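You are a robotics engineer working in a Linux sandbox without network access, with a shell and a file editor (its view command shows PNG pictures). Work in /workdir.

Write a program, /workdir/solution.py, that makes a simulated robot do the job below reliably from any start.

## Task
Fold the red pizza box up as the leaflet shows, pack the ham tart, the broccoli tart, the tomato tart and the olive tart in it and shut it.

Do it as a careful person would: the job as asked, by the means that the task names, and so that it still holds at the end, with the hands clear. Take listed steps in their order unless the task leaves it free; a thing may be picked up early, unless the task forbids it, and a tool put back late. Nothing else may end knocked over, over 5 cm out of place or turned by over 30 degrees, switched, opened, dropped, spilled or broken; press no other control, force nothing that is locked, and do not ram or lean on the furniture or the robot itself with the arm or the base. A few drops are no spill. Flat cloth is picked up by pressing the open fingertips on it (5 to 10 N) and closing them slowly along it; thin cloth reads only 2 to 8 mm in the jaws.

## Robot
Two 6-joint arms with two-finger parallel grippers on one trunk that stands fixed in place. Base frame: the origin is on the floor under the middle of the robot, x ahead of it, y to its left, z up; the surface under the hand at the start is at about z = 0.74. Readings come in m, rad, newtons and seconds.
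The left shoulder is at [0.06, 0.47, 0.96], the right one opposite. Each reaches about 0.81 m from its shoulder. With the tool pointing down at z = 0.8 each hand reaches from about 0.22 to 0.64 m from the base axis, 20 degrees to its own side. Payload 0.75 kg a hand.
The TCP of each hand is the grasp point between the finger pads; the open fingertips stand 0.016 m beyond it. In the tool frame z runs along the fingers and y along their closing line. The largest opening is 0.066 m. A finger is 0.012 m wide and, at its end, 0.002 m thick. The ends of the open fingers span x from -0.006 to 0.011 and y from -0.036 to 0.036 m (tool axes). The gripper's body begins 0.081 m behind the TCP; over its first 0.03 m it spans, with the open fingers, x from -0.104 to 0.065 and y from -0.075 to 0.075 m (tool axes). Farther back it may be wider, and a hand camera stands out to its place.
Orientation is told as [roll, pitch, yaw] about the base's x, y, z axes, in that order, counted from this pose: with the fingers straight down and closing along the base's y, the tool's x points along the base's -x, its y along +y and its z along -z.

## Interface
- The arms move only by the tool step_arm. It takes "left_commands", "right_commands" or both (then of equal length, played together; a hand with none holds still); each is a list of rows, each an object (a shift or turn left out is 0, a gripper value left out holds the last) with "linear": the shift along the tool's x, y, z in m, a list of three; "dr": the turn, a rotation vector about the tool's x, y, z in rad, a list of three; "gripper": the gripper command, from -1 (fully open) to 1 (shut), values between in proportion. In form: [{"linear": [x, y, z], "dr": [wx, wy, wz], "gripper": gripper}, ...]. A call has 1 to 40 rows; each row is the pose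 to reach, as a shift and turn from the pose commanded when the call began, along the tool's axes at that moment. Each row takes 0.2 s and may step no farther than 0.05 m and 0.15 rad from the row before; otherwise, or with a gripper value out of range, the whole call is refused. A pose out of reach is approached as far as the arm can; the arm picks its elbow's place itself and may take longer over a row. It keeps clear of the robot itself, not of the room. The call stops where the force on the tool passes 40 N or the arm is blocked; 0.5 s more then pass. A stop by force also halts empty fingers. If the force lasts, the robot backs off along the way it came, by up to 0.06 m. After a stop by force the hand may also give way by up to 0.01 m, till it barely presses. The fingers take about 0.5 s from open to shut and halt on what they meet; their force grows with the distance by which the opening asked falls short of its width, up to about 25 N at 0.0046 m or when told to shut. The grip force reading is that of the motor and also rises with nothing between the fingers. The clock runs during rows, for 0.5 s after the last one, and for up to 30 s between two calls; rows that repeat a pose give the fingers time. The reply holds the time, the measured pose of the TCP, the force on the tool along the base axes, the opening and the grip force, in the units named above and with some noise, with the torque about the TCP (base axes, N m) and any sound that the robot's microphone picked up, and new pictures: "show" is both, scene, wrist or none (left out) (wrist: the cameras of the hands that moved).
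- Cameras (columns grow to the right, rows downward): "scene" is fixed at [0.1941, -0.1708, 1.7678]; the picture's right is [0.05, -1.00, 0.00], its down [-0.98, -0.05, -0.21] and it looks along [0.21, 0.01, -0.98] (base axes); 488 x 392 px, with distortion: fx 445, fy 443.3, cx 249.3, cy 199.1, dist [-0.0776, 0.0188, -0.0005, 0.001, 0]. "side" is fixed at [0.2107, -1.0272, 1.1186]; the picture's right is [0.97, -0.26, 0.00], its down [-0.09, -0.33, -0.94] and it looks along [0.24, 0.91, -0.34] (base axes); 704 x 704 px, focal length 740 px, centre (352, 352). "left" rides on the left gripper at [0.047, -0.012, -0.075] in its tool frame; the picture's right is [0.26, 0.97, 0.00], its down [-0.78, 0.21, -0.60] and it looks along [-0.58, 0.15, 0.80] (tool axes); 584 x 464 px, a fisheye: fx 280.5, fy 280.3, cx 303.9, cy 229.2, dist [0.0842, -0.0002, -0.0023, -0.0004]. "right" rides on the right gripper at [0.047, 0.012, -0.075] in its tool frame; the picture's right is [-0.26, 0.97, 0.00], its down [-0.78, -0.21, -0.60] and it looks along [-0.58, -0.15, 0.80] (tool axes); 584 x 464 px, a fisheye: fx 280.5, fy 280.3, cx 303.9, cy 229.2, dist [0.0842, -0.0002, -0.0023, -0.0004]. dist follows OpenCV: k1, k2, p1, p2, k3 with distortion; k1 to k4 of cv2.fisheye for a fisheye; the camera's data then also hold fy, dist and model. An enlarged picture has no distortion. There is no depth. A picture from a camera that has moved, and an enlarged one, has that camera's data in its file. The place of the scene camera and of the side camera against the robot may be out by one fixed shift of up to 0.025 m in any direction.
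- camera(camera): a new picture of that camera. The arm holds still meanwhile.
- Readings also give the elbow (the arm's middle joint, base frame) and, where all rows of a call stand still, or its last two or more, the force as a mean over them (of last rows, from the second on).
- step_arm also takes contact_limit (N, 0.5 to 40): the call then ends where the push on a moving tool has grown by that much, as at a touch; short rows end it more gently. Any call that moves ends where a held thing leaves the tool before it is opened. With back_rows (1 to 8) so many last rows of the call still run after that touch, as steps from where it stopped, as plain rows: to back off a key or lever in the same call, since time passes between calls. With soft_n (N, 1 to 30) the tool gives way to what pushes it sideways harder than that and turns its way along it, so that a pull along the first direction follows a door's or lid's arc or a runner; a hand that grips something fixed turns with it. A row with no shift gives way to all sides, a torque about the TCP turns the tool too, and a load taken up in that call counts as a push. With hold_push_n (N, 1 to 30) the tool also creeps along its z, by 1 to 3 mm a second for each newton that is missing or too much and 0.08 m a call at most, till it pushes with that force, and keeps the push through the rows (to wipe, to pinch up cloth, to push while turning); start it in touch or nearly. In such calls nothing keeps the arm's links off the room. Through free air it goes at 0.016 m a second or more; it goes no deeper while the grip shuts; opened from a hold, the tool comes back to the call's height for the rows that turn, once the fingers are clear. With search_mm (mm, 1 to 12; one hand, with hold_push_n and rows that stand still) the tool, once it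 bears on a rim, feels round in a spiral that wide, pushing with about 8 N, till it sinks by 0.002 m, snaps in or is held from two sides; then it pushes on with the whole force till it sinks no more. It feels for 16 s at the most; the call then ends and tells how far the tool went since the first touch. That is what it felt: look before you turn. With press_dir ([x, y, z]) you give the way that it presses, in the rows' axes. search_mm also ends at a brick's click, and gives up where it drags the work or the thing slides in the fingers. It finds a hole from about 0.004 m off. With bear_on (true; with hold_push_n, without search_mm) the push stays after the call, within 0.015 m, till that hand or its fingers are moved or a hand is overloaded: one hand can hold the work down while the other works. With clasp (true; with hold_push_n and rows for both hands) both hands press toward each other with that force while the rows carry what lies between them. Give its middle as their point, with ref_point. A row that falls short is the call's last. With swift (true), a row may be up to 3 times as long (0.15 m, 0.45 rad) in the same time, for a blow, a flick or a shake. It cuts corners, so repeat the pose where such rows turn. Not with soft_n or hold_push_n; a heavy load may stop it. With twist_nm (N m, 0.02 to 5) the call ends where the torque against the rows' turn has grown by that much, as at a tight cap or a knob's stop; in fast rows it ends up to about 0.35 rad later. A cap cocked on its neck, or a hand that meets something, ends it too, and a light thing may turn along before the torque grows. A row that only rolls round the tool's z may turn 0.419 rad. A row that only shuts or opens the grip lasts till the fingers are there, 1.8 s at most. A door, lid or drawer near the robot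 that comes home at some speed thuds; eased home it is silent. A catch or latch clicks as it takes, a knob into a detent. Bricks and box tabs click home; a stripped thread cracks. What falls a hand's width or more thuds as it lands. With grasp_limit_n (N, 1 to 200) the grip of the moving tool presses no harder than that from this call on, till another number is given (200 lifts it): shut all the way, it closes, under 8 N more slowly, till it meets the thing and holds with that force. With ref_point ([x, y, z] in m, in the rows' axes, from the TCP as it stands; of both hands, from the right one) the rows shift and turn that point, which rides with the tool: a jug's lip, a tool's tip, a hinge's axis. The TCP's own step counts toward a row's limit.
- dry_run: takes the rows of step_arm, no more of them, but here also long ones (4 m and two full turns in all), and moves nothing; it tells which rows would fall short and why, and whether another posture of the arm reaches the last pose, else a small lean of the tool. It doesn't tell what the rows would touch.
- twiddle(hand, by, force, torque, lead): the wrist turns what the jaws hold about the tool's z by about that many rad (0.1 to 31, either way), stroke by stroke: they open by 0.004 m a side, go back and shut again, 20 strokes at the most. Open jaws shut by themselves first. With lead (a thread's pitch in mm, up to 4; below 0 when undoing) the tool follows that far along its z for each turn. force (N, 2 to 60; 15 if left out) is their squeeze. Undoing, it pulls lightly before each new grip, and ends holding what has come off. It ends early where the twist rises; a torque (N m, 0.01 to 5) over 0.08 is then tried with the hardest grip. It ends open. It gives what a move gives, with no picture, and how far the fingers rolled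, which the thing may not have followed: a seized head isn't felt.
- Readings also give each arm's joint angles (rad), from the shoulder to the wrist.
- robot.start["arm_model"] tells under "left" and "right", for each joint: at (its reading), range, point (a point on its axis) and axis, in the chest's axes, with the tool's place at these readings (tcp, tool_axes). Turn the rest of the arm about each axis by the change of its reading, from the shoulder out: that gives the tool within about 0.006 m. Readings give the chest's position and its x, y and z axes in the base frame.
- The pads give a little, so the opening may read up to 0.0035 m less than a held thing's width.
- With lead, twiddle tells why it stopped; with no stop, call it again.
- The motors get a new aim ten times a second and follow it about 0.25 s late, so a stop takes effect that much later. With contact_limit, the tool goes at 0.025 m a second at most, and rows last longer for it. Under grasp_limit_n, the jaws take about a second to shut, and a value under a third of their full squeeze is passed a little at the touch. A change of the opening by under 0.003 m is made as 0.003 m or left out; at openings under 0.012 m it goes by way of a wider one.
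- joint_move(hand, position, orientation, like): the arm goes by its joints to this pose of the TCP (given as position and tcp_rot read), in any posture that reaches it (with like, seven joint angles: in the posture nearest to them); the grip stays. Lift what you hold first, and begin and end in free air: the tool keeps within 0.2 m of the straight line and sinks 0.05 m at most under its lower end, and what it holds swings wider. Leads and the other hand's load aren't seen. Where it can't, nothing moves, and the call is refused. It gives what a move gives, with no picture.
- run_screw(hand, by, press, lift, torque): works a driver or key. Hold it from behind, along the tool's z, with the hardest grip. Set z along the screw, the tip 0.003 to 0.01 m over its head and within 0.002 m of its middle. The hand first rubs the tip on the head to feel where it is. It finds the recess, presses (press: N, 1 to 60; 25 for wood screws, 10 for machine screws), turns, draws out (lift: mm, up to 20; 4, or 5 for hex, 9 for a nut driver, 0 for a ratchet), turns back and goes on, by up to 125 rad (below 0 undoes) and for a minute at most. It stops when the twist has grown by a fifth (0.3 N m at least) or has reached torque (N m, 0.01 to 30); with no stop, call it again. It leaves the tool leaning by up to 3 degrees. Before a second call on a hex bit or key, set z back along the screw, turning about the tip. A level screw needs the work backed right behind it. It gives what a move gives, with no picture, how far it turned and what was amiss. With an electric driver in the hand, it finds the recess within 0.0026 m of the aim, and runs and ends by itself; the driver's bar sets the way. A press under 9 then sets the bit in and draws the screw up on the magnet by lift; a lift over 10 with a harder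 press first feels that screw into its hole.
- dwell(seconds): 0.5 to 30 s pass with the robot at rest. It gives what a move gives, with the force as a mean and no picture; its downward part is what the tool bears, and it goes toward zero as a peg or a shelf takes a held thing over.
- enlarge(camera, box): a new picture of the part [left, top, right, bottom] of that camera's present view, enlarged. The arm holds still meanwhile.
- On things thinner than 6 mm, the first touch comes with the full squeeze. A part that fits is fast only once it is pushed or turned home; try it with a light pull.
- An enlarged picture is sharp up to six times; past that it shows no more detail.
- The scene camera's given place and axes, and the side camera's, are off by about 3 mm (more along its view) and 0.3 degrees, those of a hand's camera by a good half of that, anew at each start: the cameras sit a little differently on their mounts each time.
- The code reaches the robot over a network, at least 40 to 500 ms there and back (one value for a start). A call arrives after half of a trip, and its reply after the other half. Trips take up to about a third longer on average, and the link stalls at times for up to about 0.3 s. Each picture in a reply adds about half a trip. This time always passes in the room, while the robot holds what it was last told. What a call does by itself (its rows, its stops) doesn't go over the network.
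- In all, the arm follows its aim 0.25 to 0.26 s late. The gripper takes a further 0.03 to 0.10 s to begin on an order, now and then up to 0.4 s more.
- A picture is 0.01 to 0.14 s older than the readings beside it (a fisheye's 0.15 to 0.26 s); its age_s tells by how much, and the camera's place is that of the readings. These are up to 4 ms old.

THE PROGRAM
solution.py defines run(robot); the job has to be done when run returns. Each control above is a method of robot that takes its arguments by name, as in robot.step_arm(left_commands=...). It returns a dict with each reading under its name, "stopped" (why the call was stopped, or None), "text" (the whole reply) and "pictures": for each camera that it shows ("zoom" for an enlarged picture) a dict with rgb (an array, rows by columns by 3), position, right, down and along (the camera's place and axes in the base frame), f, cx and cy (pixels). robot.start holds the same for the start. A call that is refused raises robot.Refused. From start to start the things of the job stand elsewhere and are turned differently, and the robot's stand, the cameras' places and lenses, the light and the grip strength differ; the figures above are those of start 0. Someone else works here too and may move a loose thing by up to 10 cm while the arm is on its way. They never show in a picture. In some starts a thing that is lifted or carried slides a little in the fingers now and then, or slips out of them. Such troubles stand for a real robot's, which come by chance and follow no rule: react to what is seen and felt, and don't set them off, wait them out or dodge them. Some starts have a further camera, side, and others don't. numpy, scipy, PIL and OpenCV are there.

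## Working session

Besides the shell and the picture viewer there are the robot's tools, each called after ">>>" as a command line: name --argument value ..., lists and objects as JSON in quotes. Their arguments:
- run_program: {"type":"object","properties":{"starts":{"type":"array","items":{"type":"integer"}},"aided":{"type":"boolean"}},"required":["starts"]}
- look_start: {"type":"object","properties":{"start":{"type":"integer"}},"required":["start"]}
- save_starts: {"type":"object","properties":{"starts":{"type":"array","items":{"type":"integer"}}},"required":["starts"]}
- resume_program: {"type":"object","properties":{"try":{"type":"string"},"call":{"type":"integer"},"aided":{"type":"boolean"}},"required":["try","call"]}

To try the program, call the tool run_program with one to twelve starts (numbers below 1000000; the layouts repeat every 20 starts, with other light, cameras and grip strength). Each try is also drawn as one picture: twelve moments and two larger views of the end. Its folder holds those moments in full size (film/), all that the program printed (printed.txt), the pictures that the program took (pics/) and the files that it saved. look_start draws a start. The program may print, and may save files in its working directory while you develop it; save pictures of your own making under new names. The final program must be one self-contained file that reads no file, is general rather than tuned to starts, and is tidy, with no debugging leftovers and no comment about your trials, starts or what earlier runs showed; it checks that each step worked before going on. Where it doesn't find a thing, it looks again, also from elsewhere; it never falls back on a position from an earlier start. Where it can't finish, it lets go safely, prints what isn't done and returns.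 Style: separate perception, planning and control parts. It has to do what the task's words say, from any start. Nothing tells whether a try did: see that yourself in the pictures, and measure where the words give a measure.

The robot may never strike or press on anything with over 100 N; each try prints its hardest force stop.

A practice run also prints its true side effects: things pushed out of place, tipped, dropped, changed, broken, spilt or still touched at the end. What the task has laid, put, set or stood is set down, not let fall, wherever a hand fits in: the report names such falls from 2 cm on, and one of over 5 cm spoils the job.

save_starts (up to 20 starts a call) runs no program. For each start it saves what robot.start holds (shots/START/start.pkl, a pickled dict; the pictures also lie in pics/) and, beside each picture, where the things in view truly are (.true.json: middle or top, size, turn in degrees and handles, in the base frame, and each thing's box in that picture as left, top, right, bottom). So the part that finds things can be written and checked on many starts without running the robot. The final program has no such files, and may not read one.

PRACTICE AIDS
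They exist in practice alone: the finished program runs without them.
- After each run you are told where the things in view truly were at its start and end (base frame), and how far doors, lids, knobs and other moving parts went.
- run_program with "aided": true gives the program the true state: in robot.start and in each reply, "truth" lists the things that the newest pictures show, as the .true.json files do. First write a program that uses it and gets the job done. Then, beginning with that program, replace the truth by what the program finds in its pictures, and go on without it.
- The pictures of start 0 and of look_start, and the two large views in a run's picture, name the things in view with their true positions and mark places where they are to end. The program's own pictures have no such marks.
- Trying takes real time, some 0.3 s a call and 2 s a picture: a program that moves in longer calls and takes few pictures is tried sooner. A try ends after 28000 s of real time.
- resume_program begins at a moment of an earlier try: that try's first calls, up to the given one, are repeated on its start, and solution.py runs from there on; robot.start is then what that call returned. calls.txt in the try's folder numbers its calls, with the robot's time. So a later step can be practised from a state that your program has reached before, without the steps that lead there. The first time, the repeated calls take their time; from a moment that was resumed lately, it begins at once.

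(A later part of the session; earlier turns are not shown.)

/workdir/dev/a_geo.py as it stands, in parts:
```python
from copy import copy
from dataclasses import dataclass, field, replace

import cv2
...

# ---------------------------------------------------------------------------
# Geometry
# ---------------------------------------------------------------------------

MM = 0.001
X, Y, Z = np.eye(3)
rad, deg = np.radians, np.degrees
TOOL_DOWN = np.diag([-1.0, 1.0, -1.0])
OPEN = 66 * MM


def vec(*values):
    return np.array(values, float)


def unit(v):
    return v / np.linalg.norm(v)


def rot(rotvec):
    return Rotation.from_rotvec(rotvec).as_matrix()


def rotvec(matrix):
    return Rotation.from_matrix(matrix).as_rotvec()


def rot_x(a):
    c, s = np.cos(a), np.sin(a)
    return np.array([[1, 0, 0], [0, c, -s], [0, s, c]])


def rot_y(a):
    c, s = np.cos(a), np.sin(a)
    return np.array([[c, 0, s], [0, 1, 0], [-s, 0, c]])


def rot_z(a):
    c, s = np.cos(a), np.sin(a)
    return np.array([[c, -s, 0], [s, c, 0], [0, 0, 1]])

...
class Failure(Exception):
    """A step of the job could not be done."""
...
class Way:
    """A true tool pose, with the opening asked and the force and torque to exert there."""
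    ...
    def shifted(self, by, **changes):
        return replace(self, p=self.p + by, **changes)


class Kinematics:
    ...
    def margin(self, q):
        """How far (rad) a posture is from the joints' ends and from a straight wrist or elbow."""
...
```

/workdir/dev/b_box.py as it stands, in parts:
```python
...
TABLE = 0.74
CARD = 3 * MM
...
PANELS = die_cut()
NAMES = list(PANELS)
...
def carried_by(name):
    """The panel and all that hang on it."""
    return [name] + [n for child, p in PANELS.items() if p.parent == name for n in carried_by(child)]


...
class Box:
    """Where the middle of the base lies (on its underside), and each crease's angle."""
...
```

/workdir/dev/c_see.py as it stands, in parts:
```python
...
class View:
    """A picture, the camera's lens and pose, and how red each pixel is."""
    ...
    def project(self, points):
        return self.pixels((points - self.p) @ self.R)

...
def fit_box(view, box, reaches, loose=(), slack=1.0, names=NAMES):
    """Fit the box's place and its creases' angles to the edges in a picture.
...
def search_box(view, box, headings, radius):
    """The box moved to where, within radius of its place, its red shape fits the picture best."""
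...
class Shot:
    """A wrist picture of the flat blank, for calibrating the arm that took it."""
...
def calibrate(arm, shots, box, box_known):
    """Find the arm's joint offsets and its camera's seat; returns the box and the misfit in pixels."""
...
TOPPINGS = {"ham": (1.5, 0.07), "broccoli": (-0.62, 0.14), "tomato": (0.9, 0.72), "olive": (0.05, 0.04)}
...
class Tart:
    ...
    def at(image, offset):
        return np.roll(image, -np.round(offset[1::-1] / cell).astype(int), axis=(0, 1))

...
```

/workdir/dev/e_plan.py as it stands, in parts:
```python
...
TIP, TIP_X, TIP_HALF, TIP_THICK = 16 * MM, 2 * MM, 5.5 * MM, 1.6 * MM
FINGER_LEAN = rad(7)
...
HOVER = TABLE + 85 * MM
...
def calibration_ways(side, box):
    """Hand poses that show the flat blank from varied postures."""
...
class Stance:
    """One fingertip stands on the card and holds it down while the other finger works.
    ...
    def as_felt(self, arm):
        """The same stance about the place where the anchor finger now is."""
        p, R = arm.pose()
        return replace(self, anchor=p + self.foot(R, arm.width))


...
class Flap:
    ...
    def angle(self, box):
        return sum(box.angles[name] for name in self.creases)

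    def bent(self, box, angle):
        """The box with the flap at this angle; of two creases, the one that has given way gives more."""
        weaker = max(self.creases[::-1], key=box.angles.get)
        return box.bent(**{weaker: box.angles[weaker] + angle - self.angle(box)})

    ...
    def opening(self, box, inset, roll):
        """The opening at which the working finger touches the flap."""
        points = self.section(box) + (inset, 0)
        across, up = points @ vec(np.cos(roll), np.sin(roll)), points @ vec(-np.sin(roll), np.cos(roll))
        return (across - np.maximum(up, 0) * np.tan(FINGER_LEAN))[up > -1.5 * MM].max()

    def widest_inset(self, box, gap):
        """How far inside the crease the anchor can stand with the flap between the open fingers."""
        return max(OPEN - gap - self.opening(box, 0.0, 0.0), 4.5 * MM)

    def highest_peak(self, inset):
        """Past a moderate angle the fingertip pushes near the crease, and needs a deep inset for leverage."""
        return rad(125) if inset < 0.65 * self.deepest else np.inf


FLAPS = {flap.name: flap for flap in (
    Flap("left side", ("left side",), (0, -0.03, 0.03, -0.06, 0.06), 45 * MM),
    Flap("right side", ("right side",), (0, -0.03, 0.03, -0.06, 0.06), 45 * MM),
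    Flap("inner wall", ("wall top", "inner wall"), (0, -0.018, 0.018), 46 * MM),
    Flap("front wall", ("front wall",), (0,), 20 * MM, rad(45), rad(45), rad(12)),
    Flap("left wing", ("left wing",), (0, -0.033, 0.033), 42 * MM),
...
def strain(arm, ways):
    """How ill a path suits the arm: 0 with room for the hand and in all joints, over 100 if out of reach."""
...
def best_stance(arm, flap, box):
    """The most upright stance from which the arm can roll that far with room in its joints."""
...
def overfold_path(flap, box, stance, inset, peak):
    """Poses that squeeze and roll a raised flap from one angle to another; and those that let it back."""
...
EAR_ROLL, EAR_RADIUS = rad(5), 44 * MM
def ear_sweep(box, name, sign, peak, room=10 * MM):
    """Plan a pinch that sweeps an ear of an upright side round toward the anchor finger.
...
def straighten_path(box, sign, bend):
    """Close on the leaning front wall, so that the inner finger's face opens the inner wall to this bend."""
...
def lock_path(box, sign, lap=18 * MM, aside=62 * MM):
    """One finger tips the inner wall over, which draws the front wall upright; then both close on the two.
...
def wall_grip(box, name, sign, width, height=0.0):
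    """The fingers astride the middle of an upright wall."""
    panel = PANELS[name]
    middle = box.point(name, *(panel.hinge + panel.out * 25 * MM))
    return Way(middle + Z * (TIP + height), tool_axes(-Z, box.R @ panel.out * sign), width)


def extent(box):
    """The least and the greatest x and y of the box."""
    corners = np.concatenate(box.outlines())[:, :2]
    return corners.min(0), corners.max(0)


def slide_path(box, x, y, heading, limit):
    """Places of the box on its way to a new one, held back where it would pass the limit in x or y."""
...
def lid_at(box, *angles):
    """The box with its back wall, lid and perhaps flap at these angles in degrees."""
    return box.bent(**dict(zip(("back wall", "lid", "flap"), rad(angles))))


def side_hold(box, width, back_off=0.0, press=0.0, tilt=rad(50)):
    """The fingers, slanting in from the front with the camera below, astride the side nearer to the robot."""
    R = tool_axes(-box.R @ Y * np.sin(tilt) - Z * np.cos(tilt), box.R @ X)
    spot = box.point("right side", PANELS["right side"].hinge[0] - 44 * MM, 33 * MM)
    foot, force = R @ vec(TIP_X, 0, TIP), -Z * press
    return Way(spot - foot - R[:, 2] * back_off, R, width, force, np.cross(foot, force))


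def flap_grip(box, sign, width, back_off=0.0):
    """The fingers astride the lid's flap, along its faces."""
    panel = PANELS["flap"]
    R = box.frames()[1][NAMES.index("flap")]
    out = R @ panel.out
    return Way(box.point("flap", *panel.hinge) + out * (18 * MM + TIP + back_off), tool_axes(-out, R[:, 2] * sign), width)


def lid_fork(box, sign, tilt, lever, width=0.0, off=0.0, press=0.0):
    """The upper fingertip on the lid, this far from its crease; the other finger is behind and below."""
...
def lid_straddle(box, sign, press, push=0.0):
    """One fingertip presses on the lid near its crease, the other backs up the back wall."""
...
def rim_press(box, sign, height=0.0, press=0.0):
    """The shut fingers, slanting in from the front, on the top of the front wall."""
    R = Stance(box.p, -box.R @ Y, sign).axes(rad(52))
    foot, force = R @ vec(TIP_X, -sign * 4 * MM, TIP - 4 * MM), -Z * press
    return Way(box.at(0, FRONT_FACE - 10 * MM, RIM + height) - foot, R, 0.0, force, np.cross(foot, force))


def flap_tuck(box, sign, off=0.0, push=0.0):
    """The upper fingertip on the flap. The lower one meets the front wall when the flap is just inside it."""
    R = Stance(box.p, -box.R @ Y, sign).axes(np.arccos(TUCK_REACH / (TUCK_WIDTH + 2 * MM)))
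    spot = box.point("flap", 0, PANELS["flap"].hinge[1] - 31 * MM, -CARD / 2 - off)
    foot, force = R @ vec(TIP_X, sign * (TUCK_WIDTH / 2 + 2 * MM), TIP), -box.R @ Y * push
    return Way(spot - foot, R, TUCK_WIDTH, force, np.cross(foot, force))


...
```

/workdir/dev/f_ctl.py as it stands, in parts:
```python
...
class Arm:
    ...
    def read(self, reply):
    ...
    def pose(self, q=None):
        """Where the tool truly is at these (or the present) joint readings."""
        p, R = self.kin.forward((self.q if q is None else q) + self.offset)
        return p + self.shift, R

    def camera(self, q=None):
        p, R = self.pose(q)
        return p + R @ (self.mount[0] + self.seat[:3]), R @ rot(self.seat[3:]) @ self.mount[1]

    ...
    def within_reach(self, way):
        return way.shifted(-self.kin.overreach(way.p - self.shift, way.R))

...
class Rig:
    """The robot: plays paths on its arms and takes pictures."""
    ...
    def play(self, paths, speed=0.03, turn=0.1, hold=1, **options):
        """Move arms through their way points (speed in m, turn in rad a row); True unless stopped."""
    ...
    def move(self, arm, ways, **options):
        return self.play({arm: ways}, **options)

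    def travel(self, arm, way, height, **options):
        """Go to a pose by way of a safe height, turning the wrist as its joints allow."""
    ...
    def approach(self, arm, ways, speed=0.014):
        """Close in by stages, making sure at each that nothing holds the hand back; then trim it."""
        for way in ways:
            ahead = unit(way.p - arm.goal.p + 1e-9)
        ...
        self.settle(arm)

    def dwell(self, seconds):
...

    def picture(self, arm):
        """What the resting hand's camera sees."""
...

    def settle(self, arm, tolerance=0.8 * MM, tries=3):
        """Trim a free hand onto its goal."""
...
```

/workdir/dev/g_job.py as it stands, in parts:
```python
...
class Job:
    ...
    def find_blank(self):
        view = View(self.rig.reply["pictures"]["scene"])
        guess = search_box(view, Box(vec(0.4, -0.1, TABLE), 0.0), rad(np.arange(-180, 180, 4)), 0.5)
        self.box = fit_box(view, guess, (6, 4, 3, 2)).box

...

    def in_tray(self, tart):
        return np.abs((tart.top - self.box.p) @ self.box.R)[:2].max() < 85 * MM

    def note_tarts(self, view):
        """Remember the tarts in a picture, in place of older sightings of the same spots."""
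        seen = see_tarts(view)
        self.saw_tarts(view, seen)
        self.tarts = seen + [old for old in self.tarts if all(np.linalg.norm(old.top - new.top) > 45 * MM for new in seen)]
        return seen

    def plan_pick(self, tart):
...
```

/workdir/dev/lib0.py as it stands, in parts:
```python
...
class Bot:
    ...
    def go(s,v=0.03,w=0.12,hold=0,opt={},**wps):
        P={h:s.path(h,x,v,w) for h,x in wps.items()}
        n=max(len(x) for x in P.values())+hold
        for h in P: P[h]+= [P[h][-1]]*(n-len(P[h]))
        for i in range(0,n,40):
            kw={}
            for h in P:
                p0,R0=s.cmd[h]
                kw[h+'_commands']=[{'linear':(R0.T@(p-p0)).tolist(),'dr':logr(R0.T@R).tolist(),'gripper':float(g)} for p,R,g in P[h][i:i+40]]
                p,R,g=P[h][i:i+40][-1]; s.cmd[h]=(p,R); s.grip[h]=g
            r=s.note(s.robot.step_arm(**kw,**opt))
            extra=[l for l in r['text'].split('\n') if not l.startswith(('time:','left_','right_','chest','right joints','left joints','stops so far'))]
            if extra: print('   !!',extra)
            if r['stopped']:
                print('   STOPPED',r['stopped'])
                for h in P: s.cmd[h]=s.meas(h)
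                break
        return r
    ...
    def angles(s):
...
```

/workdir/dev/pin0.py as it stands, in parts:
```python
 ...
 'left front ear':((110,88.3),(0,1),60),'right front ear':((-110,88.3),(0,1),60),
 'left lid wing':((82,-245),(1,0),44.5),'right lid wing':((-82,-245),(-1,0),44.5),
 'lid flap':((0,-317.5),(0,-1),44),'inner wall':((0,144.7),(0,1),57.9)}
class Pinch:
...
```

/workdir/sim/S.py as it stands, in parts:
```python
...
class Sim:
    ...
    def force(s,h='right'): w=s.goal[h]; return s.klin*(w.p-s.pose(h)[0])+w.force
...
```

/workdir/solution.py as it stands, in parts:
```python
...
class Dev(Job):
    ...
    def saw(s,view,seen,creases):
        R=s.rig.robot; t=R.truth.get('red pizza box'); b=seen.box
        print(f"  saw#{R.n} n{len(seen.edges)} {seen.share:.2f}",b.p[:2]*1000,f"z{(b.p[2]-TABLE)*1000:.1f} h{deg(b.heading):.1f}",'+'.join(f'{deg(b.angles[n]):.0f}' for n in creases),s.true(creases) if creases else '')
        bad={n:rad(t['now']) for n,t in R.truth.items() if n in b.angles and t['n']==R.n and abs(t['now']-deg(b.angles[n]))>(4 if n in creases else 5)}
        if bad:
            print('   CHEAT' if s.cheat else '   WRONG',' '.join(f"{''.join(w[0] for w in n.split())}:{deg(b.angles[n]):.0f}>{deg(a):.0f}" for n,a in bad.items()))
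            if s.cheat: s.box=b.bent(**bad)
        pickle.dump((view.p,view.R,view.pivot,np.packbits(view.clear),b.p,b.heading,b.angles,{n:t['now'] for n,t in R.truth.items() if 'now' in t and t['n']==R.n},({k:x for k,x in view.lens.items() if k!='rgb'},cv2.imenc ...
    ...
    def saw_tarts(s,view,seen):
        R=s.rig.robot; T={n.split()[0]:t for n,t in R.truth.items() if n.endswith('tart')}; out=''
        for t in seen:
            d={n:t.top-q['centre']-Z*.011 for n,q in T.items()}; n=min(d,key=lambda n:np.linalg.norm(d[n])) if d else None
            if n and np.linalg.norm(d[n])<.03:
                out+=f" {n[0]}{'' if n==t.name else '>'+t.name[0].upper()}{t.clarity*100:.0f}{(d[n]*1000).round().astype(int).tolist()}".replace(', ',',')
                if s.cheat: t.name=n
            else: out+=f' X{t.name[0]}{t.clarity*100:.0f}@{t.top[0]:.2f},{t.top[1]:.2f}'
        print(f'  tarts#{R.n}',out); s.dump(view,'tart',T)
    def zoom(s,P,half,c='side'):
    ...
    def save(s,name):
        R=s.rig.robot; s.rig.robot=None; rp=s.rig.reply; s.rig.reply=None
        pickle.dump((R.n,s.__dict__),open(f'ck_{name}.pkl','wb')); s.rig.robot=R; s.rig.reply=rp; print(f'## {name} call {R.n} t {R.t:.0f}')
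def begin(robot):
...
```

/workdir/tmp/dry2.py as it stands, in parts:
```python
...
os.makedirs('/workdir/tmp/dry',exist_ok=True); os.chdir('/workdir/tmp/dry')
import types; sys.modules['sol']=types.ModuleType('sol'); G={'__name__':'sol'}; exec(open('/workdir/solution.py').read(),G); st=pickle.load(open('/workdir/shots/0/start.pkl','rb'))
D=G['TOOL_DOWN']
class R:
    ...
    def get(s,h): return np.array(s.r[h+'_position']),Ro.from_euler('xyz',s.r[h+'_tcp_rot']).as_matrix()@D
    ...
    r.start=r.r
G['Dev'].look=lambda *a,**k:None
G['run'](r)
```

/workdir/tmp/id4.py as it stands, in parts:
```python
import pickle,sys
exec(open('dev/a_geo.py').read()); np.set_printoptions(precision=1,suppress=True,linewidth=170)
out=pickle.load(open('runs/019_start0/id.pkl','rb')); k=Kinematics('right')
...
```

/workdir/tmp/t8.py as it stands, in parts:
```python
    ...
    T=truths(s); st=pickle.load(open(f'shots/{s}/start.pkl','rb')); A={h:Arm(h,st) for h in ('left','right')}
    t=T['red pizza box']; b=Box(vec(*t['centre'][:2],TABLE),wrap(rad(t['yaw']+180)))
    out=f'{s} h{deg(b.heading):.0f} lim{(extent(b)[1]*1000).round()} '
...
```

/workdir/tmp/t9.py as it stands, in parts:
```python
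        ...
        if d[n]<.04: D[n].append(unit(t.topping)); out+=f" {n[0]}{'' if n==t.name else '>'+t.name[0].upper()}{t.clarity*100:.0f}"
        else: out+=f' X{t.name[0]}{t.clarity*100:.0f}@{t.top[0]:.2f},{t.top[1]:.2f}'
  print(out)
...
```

View /workdir/tmp/a.png

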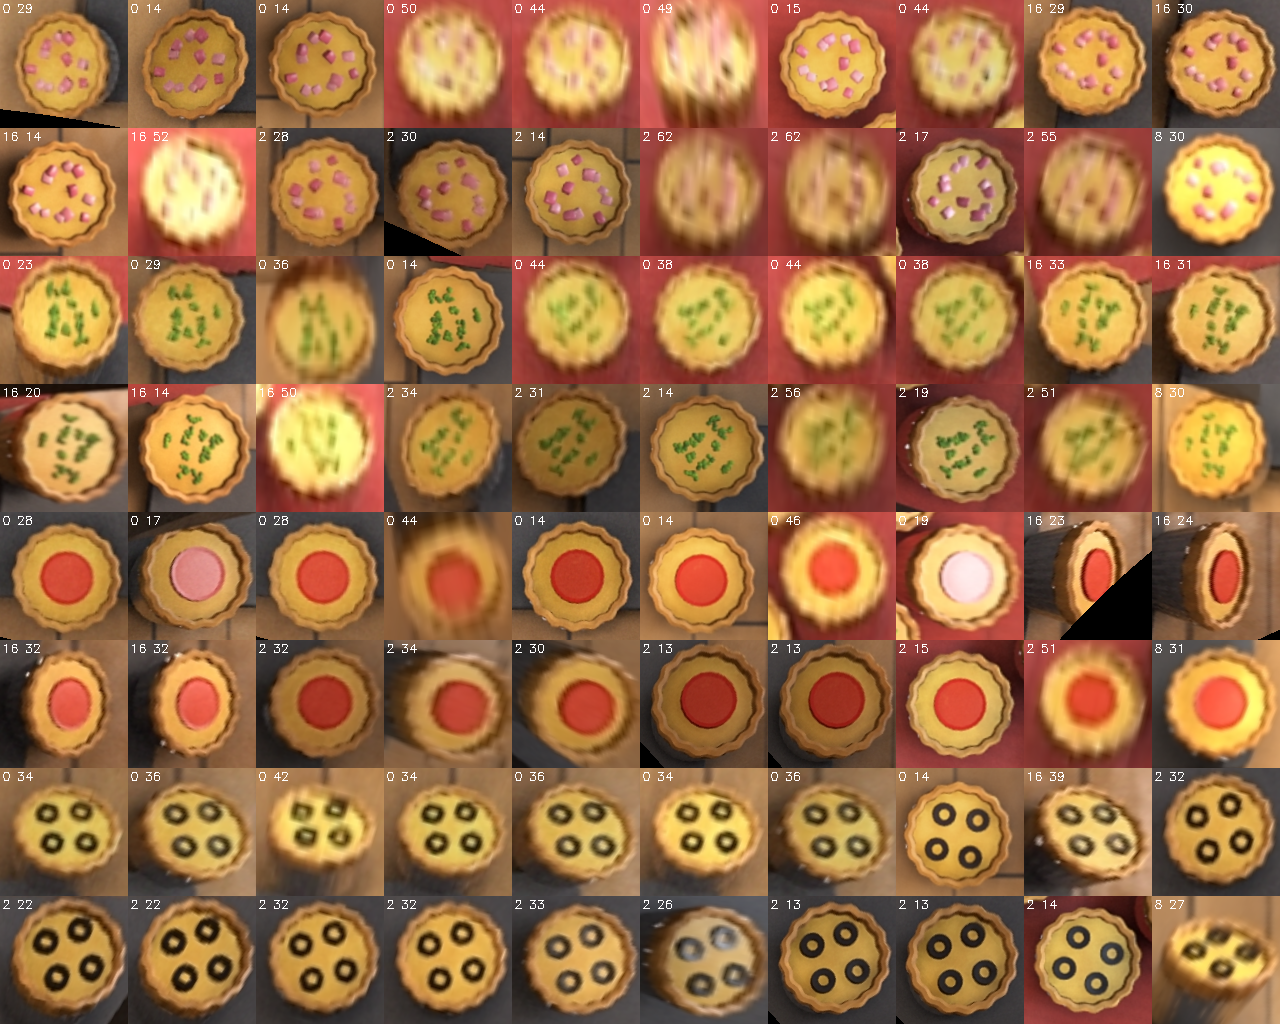

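```bash
cd /workdir && python3 - <<'EOF'
s=open('dev/g_job.py').read()
pack=s[s.index('    def in_tray(self, tart):'):]
head='''# ---------------------------------------------------------------------------
# The job
# ---------------------------------------------------------------------------

ELASTIC, KEPT = rad(15.5), 0.63
TART_GRIP = 3.5
SIDES = ("left side", "right side")
EARS = ("left front ear", "right front ear", "left back ear", "right back ear")
TRAY = [name for name in NAMES if name not in carried_by("back wall")]


class Job:
    def __init__(self, rig):
        self.rig = rig
        self.left, self.right = rig.left, rig.right
        self.box = None
        self.limit = None
        self.table_end = np.inf
        self.tarts = []

    def steps(self):
        return [("find the blank", self.prepare),
                ("fold the sides up", self.fold_sides),
                ("turn the ears in", self.fold_ears),
                ("fold the front wall up", self.raise_front),
                ("lock the inner wall", self.lock_front),
                ("fold the wings and the flap", self.fold_lid_flaps),
                ("raise the back wall", self.raise_back),
                *[(f"pack the {name} tart", partial(self.pack_tart, name)) for name in TOPPINGS],
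                ("shut the lid", self.shut_lid)]

    # -- moving about -------------------------------------------------------

    def park(self, arm):
        way = Way(vec(0.33, 0.27 if arm is self.left else -0.28, TABLE + 0.26), TOOL_DOWN)
        if np.linalg.norm(arm.goal.p - way.p) > 0.02:
            self.rig.travel(arm, way, max(way.p[2], arm.goal.p[2]), hold=0)

    def use(self, arm):
        """Make room for this arm."""
        self.park(self.right if arm is self.left else self.left)
        return arm

    def let_go(self):
        """Take the load off the hands that are down at the work, open them and draw them clear."""
        for arm in (self.left, self.right):
            p, R = arm.pose()
            if p[2] < TABLE + 0.2:
                way = Way(p, R, min(arm.width + 14 * MM, OPEN))
                self.rig.move(arm, [way], hold=2, grasp_limit_n=200)
                self.rig.move(arm, [arm.within_reach(way.shifted(Z * 30 * MM - R[:, 2] * 60 * MM))], speed=0.014)

    @contextmanager
    def attempt(self):
        """An action that is given up, with the hands clear, if something is in its way."""
        try:
            yield
        except Blocked as why:
            self.log("BLOCKED", why)
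            self.let_go()

    # -- looking ------------------------------------------------------------

    def prepare(self):
        self.find_blank()
        self.calibrate_arm(self.use(self.right))
        self.calibrate_arm(self.use(self.left))
        self.use(self.right)
        self.limit = np.maximum(extent(self.box)[1] - (0, 0.015), (0.55, -np.inf))

    def find_blank(self):
        view = View(self.rig.robot.camera(camera="scene")["pictures"]["scene"])
        guess = search_box(view, Box(vec(0.4, -0.1, TABLE), 0.0), rad(np.arange(-180, 180, 4)), 0.5)
        self.box = fit_box(view, guess, (6, 4, 3, 2)).box

    def calibrate_arm(self, arm):
        rig, shots = self.rig, []
        for way in calibration_ways(arm.side, self.box):
            if arm.margin([way]) < 0.05:
                continue
            rig.travel(arm, way, TABLE + 0.12)
            view = rig.picture(arm)
            guess = search_box(view, self.box, self.box.heading + rad(np.arange(-10, 11, 2)), 0.08)
            seen = fit_box(view, guess, (20, 12, 8, 5, 3, 2), slack=8)
            if len(seen.edges) > 60 and seen.share > 0.5:
                shots.append(Shot(arm.q, view, seen.edges))
        self.box, error = calibrate(arm, shots, self.box, arm is self.left)
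        arm.goal = Way(*arm.pose())
        self.log("cal", arm.side, [len(s.edges) for s in shots], error, deg(arm.offset), arm.shift * 1000, arm.seat[:3] * 1000)

    def look(self, arm, way, ranges):
        """Update the box from a hand's camera; the named creases may be anywhere in their ranges."""
        self.rig.travel(arm, arm.within_reach(way), HOVER + TIP)
        self.see(self.rig.picture(arm), ranges)

    def near(self, name, below, above):
        """The range from so many degrees below a crease's known angle to so many above."""
        return {name: self.box.angles[name] + rad((-below, above))}

    def survey(self, flap, choice, ranges):
        way = flap.stance(self.box, 20 * MM, *choice[:2], 0.0).way(OPEN, height=170 * MM)
        self.look(self.right, way, ranges)

    def survey_ear(self, name, sign, ranges):
        panel = PANELS[name]
        spot = self.box.at(0.6 * PANELS[panel.parent].hinge[0], panel.hinge[1] * 0.6, CARD)
        way = Stance(spot, self.box.R @ panel.out, sign).way(OPEN, height=170 * MM)
        self.look(self.right, way, {**self.near(panel.parent, 12, 6), **ranges})

    def survey_front(self, ranges):
        self.survey(FLAPS["front wall"], (0, 1), ranges)

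    # -- bending one crease -------------------------------------------------

    def stand(self, stance, width, roll=0.0, yaw=0.0, slant=0.0):
        """Set the anchor finger down and press; returns the stance as it turned out."""
        rig, arm = self.rig, self.right
        high, *low = (stance.way(width, roll, yaw, height=h).shifted(stance.out * h * slant) for h in vec(75, 34, 8) * MM)
        rig.travel(arm, high, high.p[2], hold=0)
        rig.approach(arm, low)
        rig.move(arm, [stance.way(width, roll, yaw), stance.way(width, roll, yaw, press=10)], speed=0.003)
        felt = stance.as_felt(arm)
        sunk = Z * (felt.anchor - stance.anchor)[2]
        arm.goal = arm.goal.shifted(sunk)
        return replace(stance, anchor=stance.anchor + sunk)

    def lift_flap(self, flap, choice, top_roll=rad(35), grip=10.0, pull=5.0, press=24.0):
        """Pinch a low flap by its edge and roll the hand, so that friction takes the edge along."""
        rig, arm = self.rig, self.right
        inset = min(flap.widest_inset(self.box, 2.5 * MM), 16 * MM)
        first = rad(-2.3)
        width = min(flap.opening(self.box, inset, first), OPEN)
        wide = min(width + 4 * MM, OPEN)
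        stance = self.stand(flap.stance(self.box, inset, *choice), wide, first)
        rig.move(arm, [stance.way(wide, first, press=press), stance.way(width, first, squeeze=9 * MM, press=press)],
                 hold=2, grasp_limit_n=grip)
        held = arm.width
        ways, roll = [], first
        while roll < top_roll:
            roll = min(top_roll, roll + min(0.05, 0.006 * (1 + len(ways))))
            span = held - inset * (1 - np.cos(roll)) - (inset * np.sin(roll)) ** 2 / (2 * (width - inset))
            ways.append(stance.way(span, roll, squeeze=9 * MM, press=press, pull=pull))
        rig.move(arm, ways, turn=0.14, hold=0)
        self.log("lift w", width * 1000, held * 1000, arm.width * 1000, self.true(flap.creases))
        stance, held = stance.as_felt(arm), arm.width
        rig.move(arm, [stance.way(held, top_roll, squeeze=-3 * MM, press=8), stance.way(held + 3 * MM, top_roll),
                       stance.way(wide, top_roll, height=6 * MM), stance.way(wide, top_roll / 2, height=40 * MM),
                       stance.way(OPEN, height=85 * MM)], speed=0.012, grasp_limit_n=200)

    def overfold_flap(self, flap, choice, peak):
        """Squeeze a raised flap upright and roll it on over; True if that was all the way to the peak angle."""
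        rig, arm = self.rig, self.right
        inset = min(flap.widest_inset(self.box, 3 * MM), flap.deepest)
        final, peak = peak <= flap.highest_peak(inset), min(peak, flap.highest_peak(inset))
        stance = self.stand(flap.stance(self.box, inset, *choice), OPEN, slant=np.tan(FINGER_LEAN))
        bend, back = overfold_path(flap, self.box, stance, inset, peak)
        if not rig.move(arm, bend, speed=0.004, turn=0.05, hold=0, grasp_limit_n=200):
            final = False
        moved = stance.as_felt(arm).anchor - stance.anchor
        self.log("over", inset * 1000, deg(peak), "w", arm.goal.width * 1000, arm.width * 1000, arm.grip_force, "a", stance.out @ moved * 1000, moved[2] * 1000, "F", arm.force[2], self.true(flap.creases))
        if final:
            rig.dwell(20)
            self.log("dwelt", self.true(flap.creases))
        back = [way for way in back if way.R[:, 2] @ stance.out > np.sin(flap.away)]
        off = [stance.way(OPEN, flap.away, height=h).shifted(-stance.out * h * np.tan(flap.away)) for h in (6 * MM, 90 * MM)]
        rig.move(arm, back + off, speed=0.012)
        return final

    def fold_flap(self, name, rest, peak):
        """Bend a flap to about the peak angle, until it stays at the rest angle by itself."""
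        flap = FLAPS[name]
        crease, riders = flap.creases[-1], [rider for rider in carried_by(name)[1:] if rider != "wall top"]
        choice, _ = best_stance(self.right, flap, self.box)
        self.log("==", name, choice[0], choice[1], deg(choice[2]), _)
        self.survey(flap, choice, {})
        for _ in range(12):
            if flap.angle(self.box) > rest:
                return
            final = False
            with self.attempt():
                if flap.angle(self.box) < rad(30):
                    self.lift_flap(flap, choice)
                else:
                    final = self.overfold_flap(flap, choice, peak)
            ranges = {crease: (self.box.angles[crease] - rad(6), rad(102))}
            for rider in riders:
                ranges.update(self.near(rider, 36, 6))
            self.survey(flap, choice, ranges)
            if final:
                peak, rest = peak + min(rest + rad(3) - flap.angle(self.box), rad(8)), rest - rad(1.5)
        raise Failure(f"the {name} won't stay folded")

    def fold_ear(self, name, rest=rad(76), peak=rad(142)):
        """Turn an ear of an upright side in until it stays at the given angle."""
        def cost(sign):
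            stance, _, steps = ear_sweep(self.box, name, sign, peak)
            return strain(self.right, [stance.way(width, EAR_ROLL, yaw) for width, yaw in steps])

        self.log("==", name)
        self.survey_ear(name, min((1, -1), key=cost), self.near(name, 16, 16))
        for _ in range(6):
            if self.box.angles[name] > rest:
                return
            sign = min((1, -1), key=cost)
            with self.attempt():
                rest -= rad(2) * self.sweep_ear(name, sign, peak)
            self.survey_ear(name, sign, {name: (self.box.angles[name] - rad(20), rad(98))})
        raise Failure(f"the {name} won't stay folded")

    def sweep_ear(self, name, sign, peak):
        """One pinch at an ear; True if it went all the way to the peak angle."""
        rig, arm = self.rig, self.right
        stance, reached, steps = ear_sweep(self.box, name, sign, peak)
        stance = self.stand(stance, steps[0][0], EAR_ROLL, steps[0][1])
        path = [stance.way(width, EAR_ROLL, yaw, squeeze=2 * MM, press=24) for width, yaw in steps]
        final = rig.move(arm, path[::2] + path[-1:], speed=0.006, turn=0.12, hold=0) and reached > peak - rad(12)
        if final:
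            rig.dwell(15)
        self.log("ear", deg(reached), arm.width * 1000, (stance.as_felt(arm).anchor - stance.anchor) * 1000, arm.force[2], self.true([name, PANELS[name].parent]))
        back = steps[::-1][:1 + int((reached - KEPT * (reached - ELASTIC)) / rad(3)) + 4]
        rig.move(arm, [stance.way(width, EAR_ROLL, yaw, press=12) for width, yaw in back[2::3]]
                 + [stance.way(back[-1][0], EAR_ROLL, back[-1][1], height=h) for h in (6 * MM, 75 * MM)], speed=0.012)
        return final

    def slide_box(self, x, y, length):
        """Take an upright side by its faces and slide the box square, with room for so much of it in front."""
        rig, arm = self.rig, self.right
        places = [self.box] + slide_path(self.box, x, min(y, self.limit[1] - length), 0.0, self.limit)
        if np.linalg.norm(places[-1].p - self.box.p) < 10 * MM and abs(self.box.heading) < rad(3):
            return
        grips = [(name, sign) for name in SIDES for sign in (1, -1) if self.box.angles[name] > rad(65)]
        grip = min(grips, key=lambda grip: strain(arm, [wall_grip(b, *grip, 0.0) for b in places]))
        with self.attempt():
            rig.travel(arm, wall_grip(self.box, *grip, 30 * MM, 55 * MM), HOVER + TIP + 30 * MM, hold=0)
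            rig.approach(arm, [wall_grip(self.box, *grip, 30 * MM)])
            rig.move(arm, [wall_grip(self.box, *grip, 0.0)], hold=3, grasp_limit_n=20)
            self.log("slide", *grip, arm.width * 1000, arm.grip_force, places[-1].p * 1000)
            rig.move(arm, [wall_grip(b, *grip, 0.0, 1.5 * MM) for b in places], speed=0.01, turn=0.04)
            self.box = places[-1]
            rig.move(arm, [replace(arm.goal, width=30 * MM)], hold=2, grasp_limit_n=200)
            rig.move(arm, [wall_grip(self.box, *grip, 30 * MM, 90 * MM)], hold=0)
        self.survey_front({})

    # -- folding the box up -------------------------------------------------

    def fold_sides(self):
        for name in sorted(SIDES, key=lambda name: best_stance(self.right, FLAPS[name], self.box)[1]):
            self.fold_flap(name, rad(87), rad(158))
            self.slide_box(0.395, -0.24, 0.206)

    def fold_ears(self):
        for name in EARS:
            self.fold_ear(name)
        self.slide_box(0.395, -0.24, 0.206)

    def raise_front(self):
        """The front wall is too long to pinch, so the inner wall is creased first and serves as a handle."""
        self.fold_flap("inner wall", rad(87), rad(175))
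        self.slide_box(0.40, -0.24, 0.16)
        self.fold_flap("front wall", rad(47), rad(91))
        self.slide_box(0.40, -0.245, 0.135)

    def lock_front(self):
        for _ in range(4):
            for bend in rad((25, 15, 15)):
                if FLAPS["inner wall"].angle(self.box) > rad(58):
                    with self.attempt():
                        self.straighten_inner_wall(bend)
                    self.survey_front({**self.near("front wall", 14, 14), **self.near("wall top", 20, 4),
                                       "inner wall": rad((16, 100))})
            self.save("st")
            with self.attempt():
                self.roll_over()
                self.press_tabs()
                self.let_go()
            self.use(self.right)
            self.survey_front({"front wall": rad((10, 94)), "wall top": rad((0, 96)), "inner wall": rad((30, 100))})
            if self.box.angles["front wall"] > rad(84) and FLAPS["inner wall"].angle(self.box) > rad(165):
                self.box = self.box.bent(**dict.fromkeys((*SIDES, *EARS[:2], *carried_by("front wall")), rad(90)))
                return self.slide_box(0.385, -0.225, 0.095)
            if self.box.angles["front wall"] < rad(44):
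                self.fold_flap("front wall", rad(47), rad(91))
            self.slide_box(0.40, -0.245, 0.135)
        raise Failure("the tabs won't go into their slots")

    def straighten_inner_wall(self, bend):
        rig, arm = self.rig, self.right
        (high, around, touching), squeeze, back = straighten_path(self.box, 1, bend)
        rig.travel(arm, high, TABLE + 0.14)
        rig.approach(arm, [around])
        rig.move(arm, [touching], speed=0.005, hold=2)
        for part in np.array_split(squeeze, 3):
            rig.move(arm, list(part), speed=0.003, turn=0.03)
            self.log("straighten", arm.width * 1000, self.true(carried_by("front wall")))
        rig.move(arm, back, speed=0.012)

    def roll_over(self):
        """Tip the inner wall over the ears and clamp it against the front wall."""
        rig, arm = self.rig, self.right
        above, touching, *path = lock_path(self.box, 1)
        rig.travel(arm, above, TABLE + 0.14)
        rig.settle(arm)
        rig.move(arm, [touching], speed=0.01)
        for way in path:
            rig.move(arm, [way], speed=0.004)
            self.log("roll", (arm.pose()[0] - way.p) * 1000, arm.width * 1000, arm.force[2], self.true(carried_by("front wall") + ["left side"]), self.where())
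        rig.move(arm, [path[-1].shifted(-Z * 3 * MM, force=-Z * 12)], speed=0.002, hold=2)
        rig.dwell(3)
        self.log("clamp", (arm.pose()[0] - way.p) * 1000, arm.width * 1000, arm.force[2], self.true(carried_by("front wall") + ["left side"]), self.where())
        self.box = self.box.bent(**{"front wall": rad(90), "wall top": rad(60), "inner wall": rad(120)},
                                 **dict.fromkeys((*SIDES, *EARS[:2]), rad(88)))

    def press_tabs(self):
        """Press on the fold with the left hand, harder and harder, until both tabs click."""
        rig, arm = self.rig, self.left
        way = partial(fold_press, shoulder=arm.kin.shoulder)
        self.look(arm, replace(way(self.box, height=70 * MM), width=OPEN).shifted(Y * 50 * MM), {})
        rig.move(arm, [way(self.box, height=30 * MM)])
        rig.approach(arm, [way(self.box, height=8 * MM)], speed=0.006)
        rig.move(arm, [way(self.box), way(self.box, press=25)], speed=0.003)
        clicks = rig.clicks
        rig.move(self.right, [self.right.goal], hold=5, grasp_limit_n=12)
        for press in (32, 38, 44, 49):
            done = not rig.move(arm, [way(self.box, press=press)], hold=3) or rig.clicks >= clicks + 2
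            self.log("press", press, (arm.pose()[0] - arm.goal.p) * 1000, arm.force[2], self.right.width * 1000, self.true(carried_by("front wall")))
            if done:
                break
        rig.move(arm, [way(self.box), way(self.box, height=30 * MM)], speed=0.01)

    def fold_lid_flaps(self):
        """The flap is left springy: pressing on the front wall from inside, it keeps the lid shut."""
        self.fold_flap("left wing", rad(85), rad(152))
        self.fold_flap("right wing", rad(85), rad(152))
        self.fold_flap("flap", rad(47), rad(90))
        self.slide_box(0.385, -0.225, 0.095)

    def look_from_front(self, ranges):
        self.look(self.left, rim_press(self.box, -1, 90 * MM).shifted(Y * 80 * MM, width=OPEN), ranges)

    def raise_back(self):
        for _ in range(3):
            self.survey(FLAPS["flap"], best_stance(self.right, FLAPS["flap"], self.box)[0], {})
            with self.attempt():
                self.swing_lid_up()
            self.look_from_front({"back wall": rad((0, 70)), "lid": rad((-4, 40)), **self.near("flap", 12, 12)})
            if self.box.angles["back wall"] > rad(22):
                return
        raise Failure("the back wall won't stay up")

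    def swing_lid_up(self):
        """The left hand holds the tray down while the right one lifts the lid by its flap."""
        rig, left, right, box = self.rig, self.left, self.right, self.box
        rig.travel(left, side_hold(box, 20 * MM, 80 * MM), TABLE + 0.13, hold=0)
        rig.approach(left, [side_hold(box, 20 * MM, 30 * MM)])
        rig.move(left, [side_hold(box, 20 * MM)], speed=0.01)
        rig.move(left, [side_hold(box, 0.0)], hold=3)
        rig.move(left, [side_hold(box, 0.0, press=16)], hold=2)
        arc = [lid_at(box, a, min(a, 8), deg(box.angles["flap"]) - a / 6) for a in range(0, 91, 5)]
        sign = min((1, -1), key=lambda sign: strain(right, [flap_grip(b, sign, 0.0) for b in arc]))
        rig.travel(right, flap_grip(box, sign, 25 * MM, 50 * MM), TABLE + 0.12, hold=0)
        rig.approach(right, [flap_grip(box, sign, 25 * MM)])
        rig.move(right, [flap_grip(box, sign, 0.0)], hold=3)
        rig.move(right, [flap_grip(b, sign, 0.0) for b in arc], speed=0.015)
        rig.dwell(15)
        self.log("lifted", left.width * 1000, right.width * 1000, (right.pose()[0] - right.goal.p) * 1000, (left.pose()[0] - left.goal.p) * 1000, self.true(["back wall", "lid", "flap"]))
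        rig.move(right, [flap_grip(lid_at(box, a, a / 5 - 8), sign, 0.0) for a in (80, 70, 60, 50)], speed=0.015, hold=0)
        rig.move(right, [flap_grip(lid_at(box, 50, 2), sign, 25 * MM, off) for off in (0, 0, 70 * MM)], speed=0.015)
        rig.move(left, [side_hold(box, 0.0), *[side_hold(box, 16 * MM, off) for off in (0, 0, 80 * MM)]], speed=0.02)
        self.box = lid_at(box, 36, 8)

    # -- shutting -----------------------------------------------------------

    def shut_lid(self):
        self.use(self.left)
        self.look_from_front({**self.near("back wall", 10, 10), **self.near("lid", 10, 10)})
        for _ in range(3):
            with self.attempt():
                self.lower_lid()
                self.tuck_flap()
            self.park(self.right)
            self.look_from_front({"back wall": rad((30, 94)), "lid": rad((0, 100))})
            if self.box.angles["back wall"] + self.box.angles["lid"] > rad(175):
                return self.park(self.left)
        raise Failure("the lid won't stay shut")

    def lower_lid(self):
        """The left hand holds the tray down while the right one pushes the lid over from behind."""
        rig, left, right, box = self.rig, self.left, self.right, self.box
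        rig.approach(left, [rim_press(box, -1, 10 * MM)], speed=0.03)
        rig.move(left, [rim_press(box, -1, 0, press) for press in (0, 10, 20)], speed=0.004)
        back, lid = deg(box.angles["back wall"]), deg(box.angles["lid"])
        behind = lid_fork(lid_at(box, back, lid - 6), 1, rad(64), 0.15)
        rig.travel(right, behind.shifted(-box.R @ Y * 0.08), TABLE + 0.26, hold=0)
        rig.approach(right, [behind], speed=0.03)
        rig.move(right, [lid_fork(lid_at(box, max(a, back), max(b, lid)), 1, rad(64), lever, press=press)
                         for a, b, lever, press in ((55, 10, 0.14, 0), (68, 12, 0.1, 2), (80, 12, 0.07, 3))], speed=0.012)
        rig.move(right, [lid_straddle(lid_at(box, 90, max(a, lid)), 1, 4) for a in (16, 30, 45, 58)], speed=0.008)
        rig.move(left, [rim_press(box, -1), *[rim_press(box, -1, 4 * MM).shifted(box.R @ Y * off) for off in (0, 0.05)]],
                 speed=0.015)
        rig.move(right, [lid_straddle(lid_at(box, 90, 69), 1, 4)], speed=0.008)
        rig.settle(right)
        self.rep("69")

    def tuck_flap(self):
        """The left hand bends the flap in behind the front wall while the right one presses the lid home."""
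        rig, left, right, box = self.rig, self.left, self.right, self.box
        out, rest = box.R @ Y, deg(box.angles["flap"])
        near = flap_tuck(lid_at(box, 90, 69, rest), -1, 20 * MM)
        rig.move(left, [near.shifted(out * 0.04), near], speed=0.015)
        rig.settle(left)
        for lid, flap, push, press, sink in ((69, rest, 0, 4, 0), (69, 65, 2, 4, 0), (69, 78, 4, 4, 0), (70, 90, 6, 4, 0),
                                             (72, 97, 8, 4, 0), (74, 100, 12, 4, 0), (77, 99, 11, 7, 5), (80, 99, 10, 10, 5)):
            rig.play({left: [flap_tuck(lid_at(box, 90, lid, flap), -1, push=push).shifted(-Z * sink * MM)],
                      right: [lid_straddle(lid_at(box, 90, lid), 1, press, push + 3)]}, speed=0.005)
            self.rep(f"{lid} {flap:.0f}")
        tucked = flap_tuck(lid_at(box, 90, 80, 99), -1)
        rig.play({left: [tucked.shifted(out * 12 * MM)], right: [lid_straddle(lid_at(box, 90, 83), 1, 12)]})
        self.rep("83")
        rig.play({left: [tucked.shifted(out * 50 * MM)],
                  right: [lid_straddle(lid_at(box, 89, a), 1, 15) for a in (86, 89, 93)]}, speed=0.012)
        self.rep("93")
        rig.dwell(15)
        rig.move(right, [lid_straddle(lid_at(box, 89, 93), 1, 0).shifted(Z * 0.09 - out * 0.03)])
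        self.box = lid_at(box, 89, 92, 88)

    # -- packing ------------------------------------------------------------

'''
pack=pack.replace('''        self.saw_tarts(view, seen)
''','''        self.saw_tarts(view, seen)
        if len(seen) > 2 and np.isinf(self.table_end):
            self.table_end = np.median([tart.top[1] for tart in seen]) + 0.24
''')
open('dev/g_job.py','w').write(head+pack)
s=open('dev/a_geo.py').read().replace('from copy import copy\nfrom dataclasses import dataclass, field, replace\n','from contextlib import contextmanager\nfrom copy import copy\nfrom dataclasses import dataclass, field, replace\nfrom functools import partial\n'); open('dev/a_geo.py','w').write(s)
s=open('dev/e_plan.py').read()
s=s.replace('''        """The box with the flap at this angle; of two creases, the one that has given way gives more."""
        weaker = max(self.creases[::-1], key=box.angles.get)
        return box.bent(**{weaker: box.angles[weaker] + angle - self.angle(box)})''','''        """The box with the flap at this angle; of two creases, the outer one gives."""
        return box.bent(**{self.name: box.angles[self.name] + angle - self.angle(box)})''')
open('dev/e_plan.py','w').write(s)
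EOF
cat > dev/x_dev.py <<'EOF'
import pickle,base64,zlib,traceback
np.set_printoptions(precision=1, suppress=True, linewidth=160)
def LOG(*a):
    with open('log.txt','a') as f: print(*a,file=f)
    if Dev.loud: print(*a)
def short(n): return ''.join(w[0] for w in n.split()) if ' ' in n else n
class Counted:
    def __init__(s,robot,n=0): s.r=robot; s.n=n; s.start=robot.start; s.Refused=robot.Refused; s.truth={}; s.t=0
    def __getattr__(s,k):
        def f(**a):
            r=getattr(s.r,k)(**a); s.n+=1; s.t=r.get('time',s.t)
            for t in r.get('truth') or []: s.truth[t['name'].replace('red pizza box ','').replace('lid wing','wing').replace('lid flap','flap')]=dict(t,n=s.n)
            ex=[l for l in r['text'].split('\n') if l and not l.startswith(('time:','left_','right_','chest','right joints','left joints','stops so far'))]
            if r.get('stopped') or any('heard' in l or 'sound' in l or 'short' in l or 'click' in l for l in ex): LOG('   !!',s.n,str(ex)[:130])
            return r
        return f
def fmt(x): return f'{x:.1f}' if isinstance(x,(float,np.floating)) else str(x)
class Dev(Job):
    cheat=1; loud=0
    def where(s):
        t=s.rig.robot.truth.get('red pizza box'); return np.array(t['centre'][:2])*1000 if t else ''
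    def log(s,*a): LOG(*map(fmt,a))
    def now(s):
        R=s.rig.robot; return {n:t['now'] for n,t in R.truth.items() if n in PANELS and t['n']==R.n and 'now' in t}
    def true(s,names):
        T=s.now(); return 'T'+'+'.join(f"{T[n]:.0f}" if n in T else '?' for n in names)
    def rep(s,t):
        s.log(t,s.true(['back wall','lid','flap']),s.where(),'R',(s.right.pose()[0]-s.right.goal.p)*1000,'L',(s.left.pose()[0]-s.left.goal.p)*1000)
    def see(s,view,ranges):
        R=s.rig.robot; T=s.now(); prior=s.box
        b=prior.bent(**{n:rad(a) for n,a in T.items()}); seen=fit_box(view,b,(20,12,6,3,2))
        if seen.share<.5:
            seen=max(seen,fit_box(view,search_box(view,b,b.heading+rad(np.arange(-45,46,3)),.1),(20,12,6,3,2)),key=lambda x:x.share)
        b=s.box=replace(seen.box,angles=b.angles)
        LOG(f"  saw#{R.n} n{len(seen.edges)} {seen.share:.2f}",b.p[:2]*1000,f"z{(b.p[2]-TABLE)*1000:.1f} h{deg(b.heading):.1f}",(b.p[:2]*1000-s.where()).round(),' '.join(f"{short(n)}:{T[n]:.0f}" if n in T else short(n)+'?' for n in NAMES[1:] if n in ranges or n in T and abs(T[n]-deg(prior.angles[n]))>3))
        s.dump(view,'look',(prior.p,prior.heading,prior.angles),ranges,(b.p,b.heading,b.angles),T)
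    def dump(s,view,name,*more):
        pickle.dump((view.p,view.R,view.pivot,np.packbits(view.clear),*more,({k:x for k,x in view.lens.items() if k!='rgb'},cv2.imencode('.png',view.rgb)[1])),open(f'{name}{s.rig.robot.n:04d}.pkl','wb'))
    def saw_tarts(s,view,seen):
        R=s.rig.robot; T={n.split()[0]:t for n,t in R.truth.items() if n.endswith('tart')}; out=''
        for t in seen:
            d={n:t.top-q['centre']-Z*.011 for n,q in T.items()}; n=min(d,key=lambda n:np.linalg.norm(d[n])) if d else None
            if n and np.linalg.norm(d[n])<.03:
                out+=f" {n[0]}{'' if n==t.name else '>'+t.name[0].upper()}{t.clarity*100:.0f}{(d[n]*1000).round().astype(int).tolist()}".replace(', ',',')
            else: out+=f' X{t.name[0]}{t.clarity*100:.0f}@{t.top[0]:.2f},{t.top[1]:.2f}'
        LOG(f'  tarts#{R.n}',out); s.dump(view,'tart',T)
    def zoom(s,P,half,c='side'):
        v=s.cams.get(c) or s.cams['scene']; c=c if c in s.cams else 'scene'; x,y=v.project(np.array(P)); H,W=v.lens['hw']; a=half*v.lens['f']/np.linalg.norm(P-v.p); b=a*H/W
        return s.rig.robot.enlarge(camera=c,box=[int(max(0,x-a)),int(max(0,y-b)),int(min(W,x+a)),int(min(H,y+b))])
    def save(s,name):
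        R=s.rig.robot; s.rig.robot=None; rp=s.rig.reply; s.rig.reply=None
        pickle.dump((R.n,s.__dict__),open(f'ck_{R.n}.pkl','wb')); s.rig.robot=R; s.rig.reply=rp; LOG(f'## {name} call {R.n} t {R.t:.0f}')
    def do(s,first=0,last=99):
        for k,(name,step) in enumerate(s.steps()):
            if first<=k<=last:
                try: step()
                except Failure as e: print('FAIL',name,e,s.rig.robot.n); LOG('FAIL',name,e); return
                except Exception: print(traceback.format_exc()[-700:]); return
                s.save(f'{k} {name}')
def begin(robot):
    import sys,types
    m=sys.modules['sol']=types.ModuleType('sol')
    for k,c in list(globals().items()):
        if isinstance(c,type) and c.__module__==__name__: c.__module__='sol'; setattr(m,k,c)
    if 'STATE' in globals():
        n,d=pickle.loads(zlib.decompress(base64.b64decode(STATE)))
        j=Dev.__new__(Dev); j.__dict__=d; j.rig.robot=Counted(robot,n); j.rig.reply=robot.start; return j
    j=Dev(Rig(Counted(robot))); j.cams={}
    for c in ('side','scene'):
        if c in robot.start['pictures']:
            v=View(robot.start['pictures'][c]); v.lens={k:x for k,x in v.lens.items() if k!='rgb'}; v.lens['hw']=v.rgb.shape[:2]; v.rgb=v.log=v.red=v.clear=v.yellow=None; j.cams[c]=v
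    return j
EOF
cat > dev/e25.py <<'EOF'
def run(robot):
    begin(robot).do()
EOF
./mk e25.py; python3 - <<'EOF'
s=open('/workdir/tmp/dry2.py').read()
s=s[:s.index("G['Dev'].look")]+'''
rad=np.radians; D_=G['Dev']
def see(s,view,ranges):
    goal={'left side':90,'right side':90,'inner wall':92,'front wall':52,'left wing':90,'right wing':90,'flap':54,'back wall':36,'lid':8}
    if len(ranges)==3 and 'wall top' in ranges: goal={'front wall':52,'wall top':5,'inner wall':39} if s.box.angles['front wall']<1.2 else dict.fromkeys(ranges,90)
    if s.box.angles['lid']>1: goal={}
    for n in ranges:
        if 'ear' in n and len(ranges)==2: s.box=s.box.bent(**{n:min(s.box.angles[n]+rad(42),rad(81))})
        elif n in goal: s.box=s.box.bent(**{n:rad(goal[n]) if 'wall top' in ranges else min(s.box.angles[n]+rad(36),rad(goal[n]))})
D_.see=see; D_.calibrate_arm=lambda *a:None; D_.pack_tart=lambda *a:None; D_.where=lambda s:''
if os.path.exists('log.txt'): os.remove('log.txt')
G['run'](r)
'''
s=s.replace("open('/workdir/shots/0/start.pkl','rb')","open(f'/workdir/shots/{sys.argv[1] if len(sys.argv)>1 else 0}/start.pkl','rb')")
open('/workdir/tmp/dry2.py','w').write(s)
EOF
time python3 tmp/dry2.py; grep -E '^(##|==|slide)' tmp/dry/log.txt
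```

```text
## 0 find the blank call 5 t 3
== left side 0.0 -1 0.0 0.2
slide left side -1 0.0 0.1 [ 395.  -240.   740.8]
== right side 0 1 0.0 0.1
## 1 fold the sides up call 87 t 148
== left front ear
== right front ear
== left back ear
== right back ear
## 2 turn the ears in call 140 t 242
== inner wall 0 1 0.0 0.0
== front wall 0 1 0.0 0.0
## 3 fold the front wall up call 203 t 348
## st call 215 t 366
slide left side 1 0.0 0.1 [ 385.  -225.   740.8]
## 4 lock the inner wall call 252 t 430
== left wing 0 1 15.0 0.8
== right wing 0 -1 0.0 0.0
== flap 0 -1 0.0 0.1
## 5 fold the wings and the flap call 350 t 599
## 6 raise the back wall call 373 t 642
## 7 pack the ham tart call 373 t 642
## 8 pack the broccoli tart call 373 t 642
## 9 pack the tomato tart call 373 t 642
## 10 pack the olive tart call 373 t 642
## 11 shut the lid call 413 t 713
real	0m3.659s
user	0m3.514s
sys	0m0.208s
```

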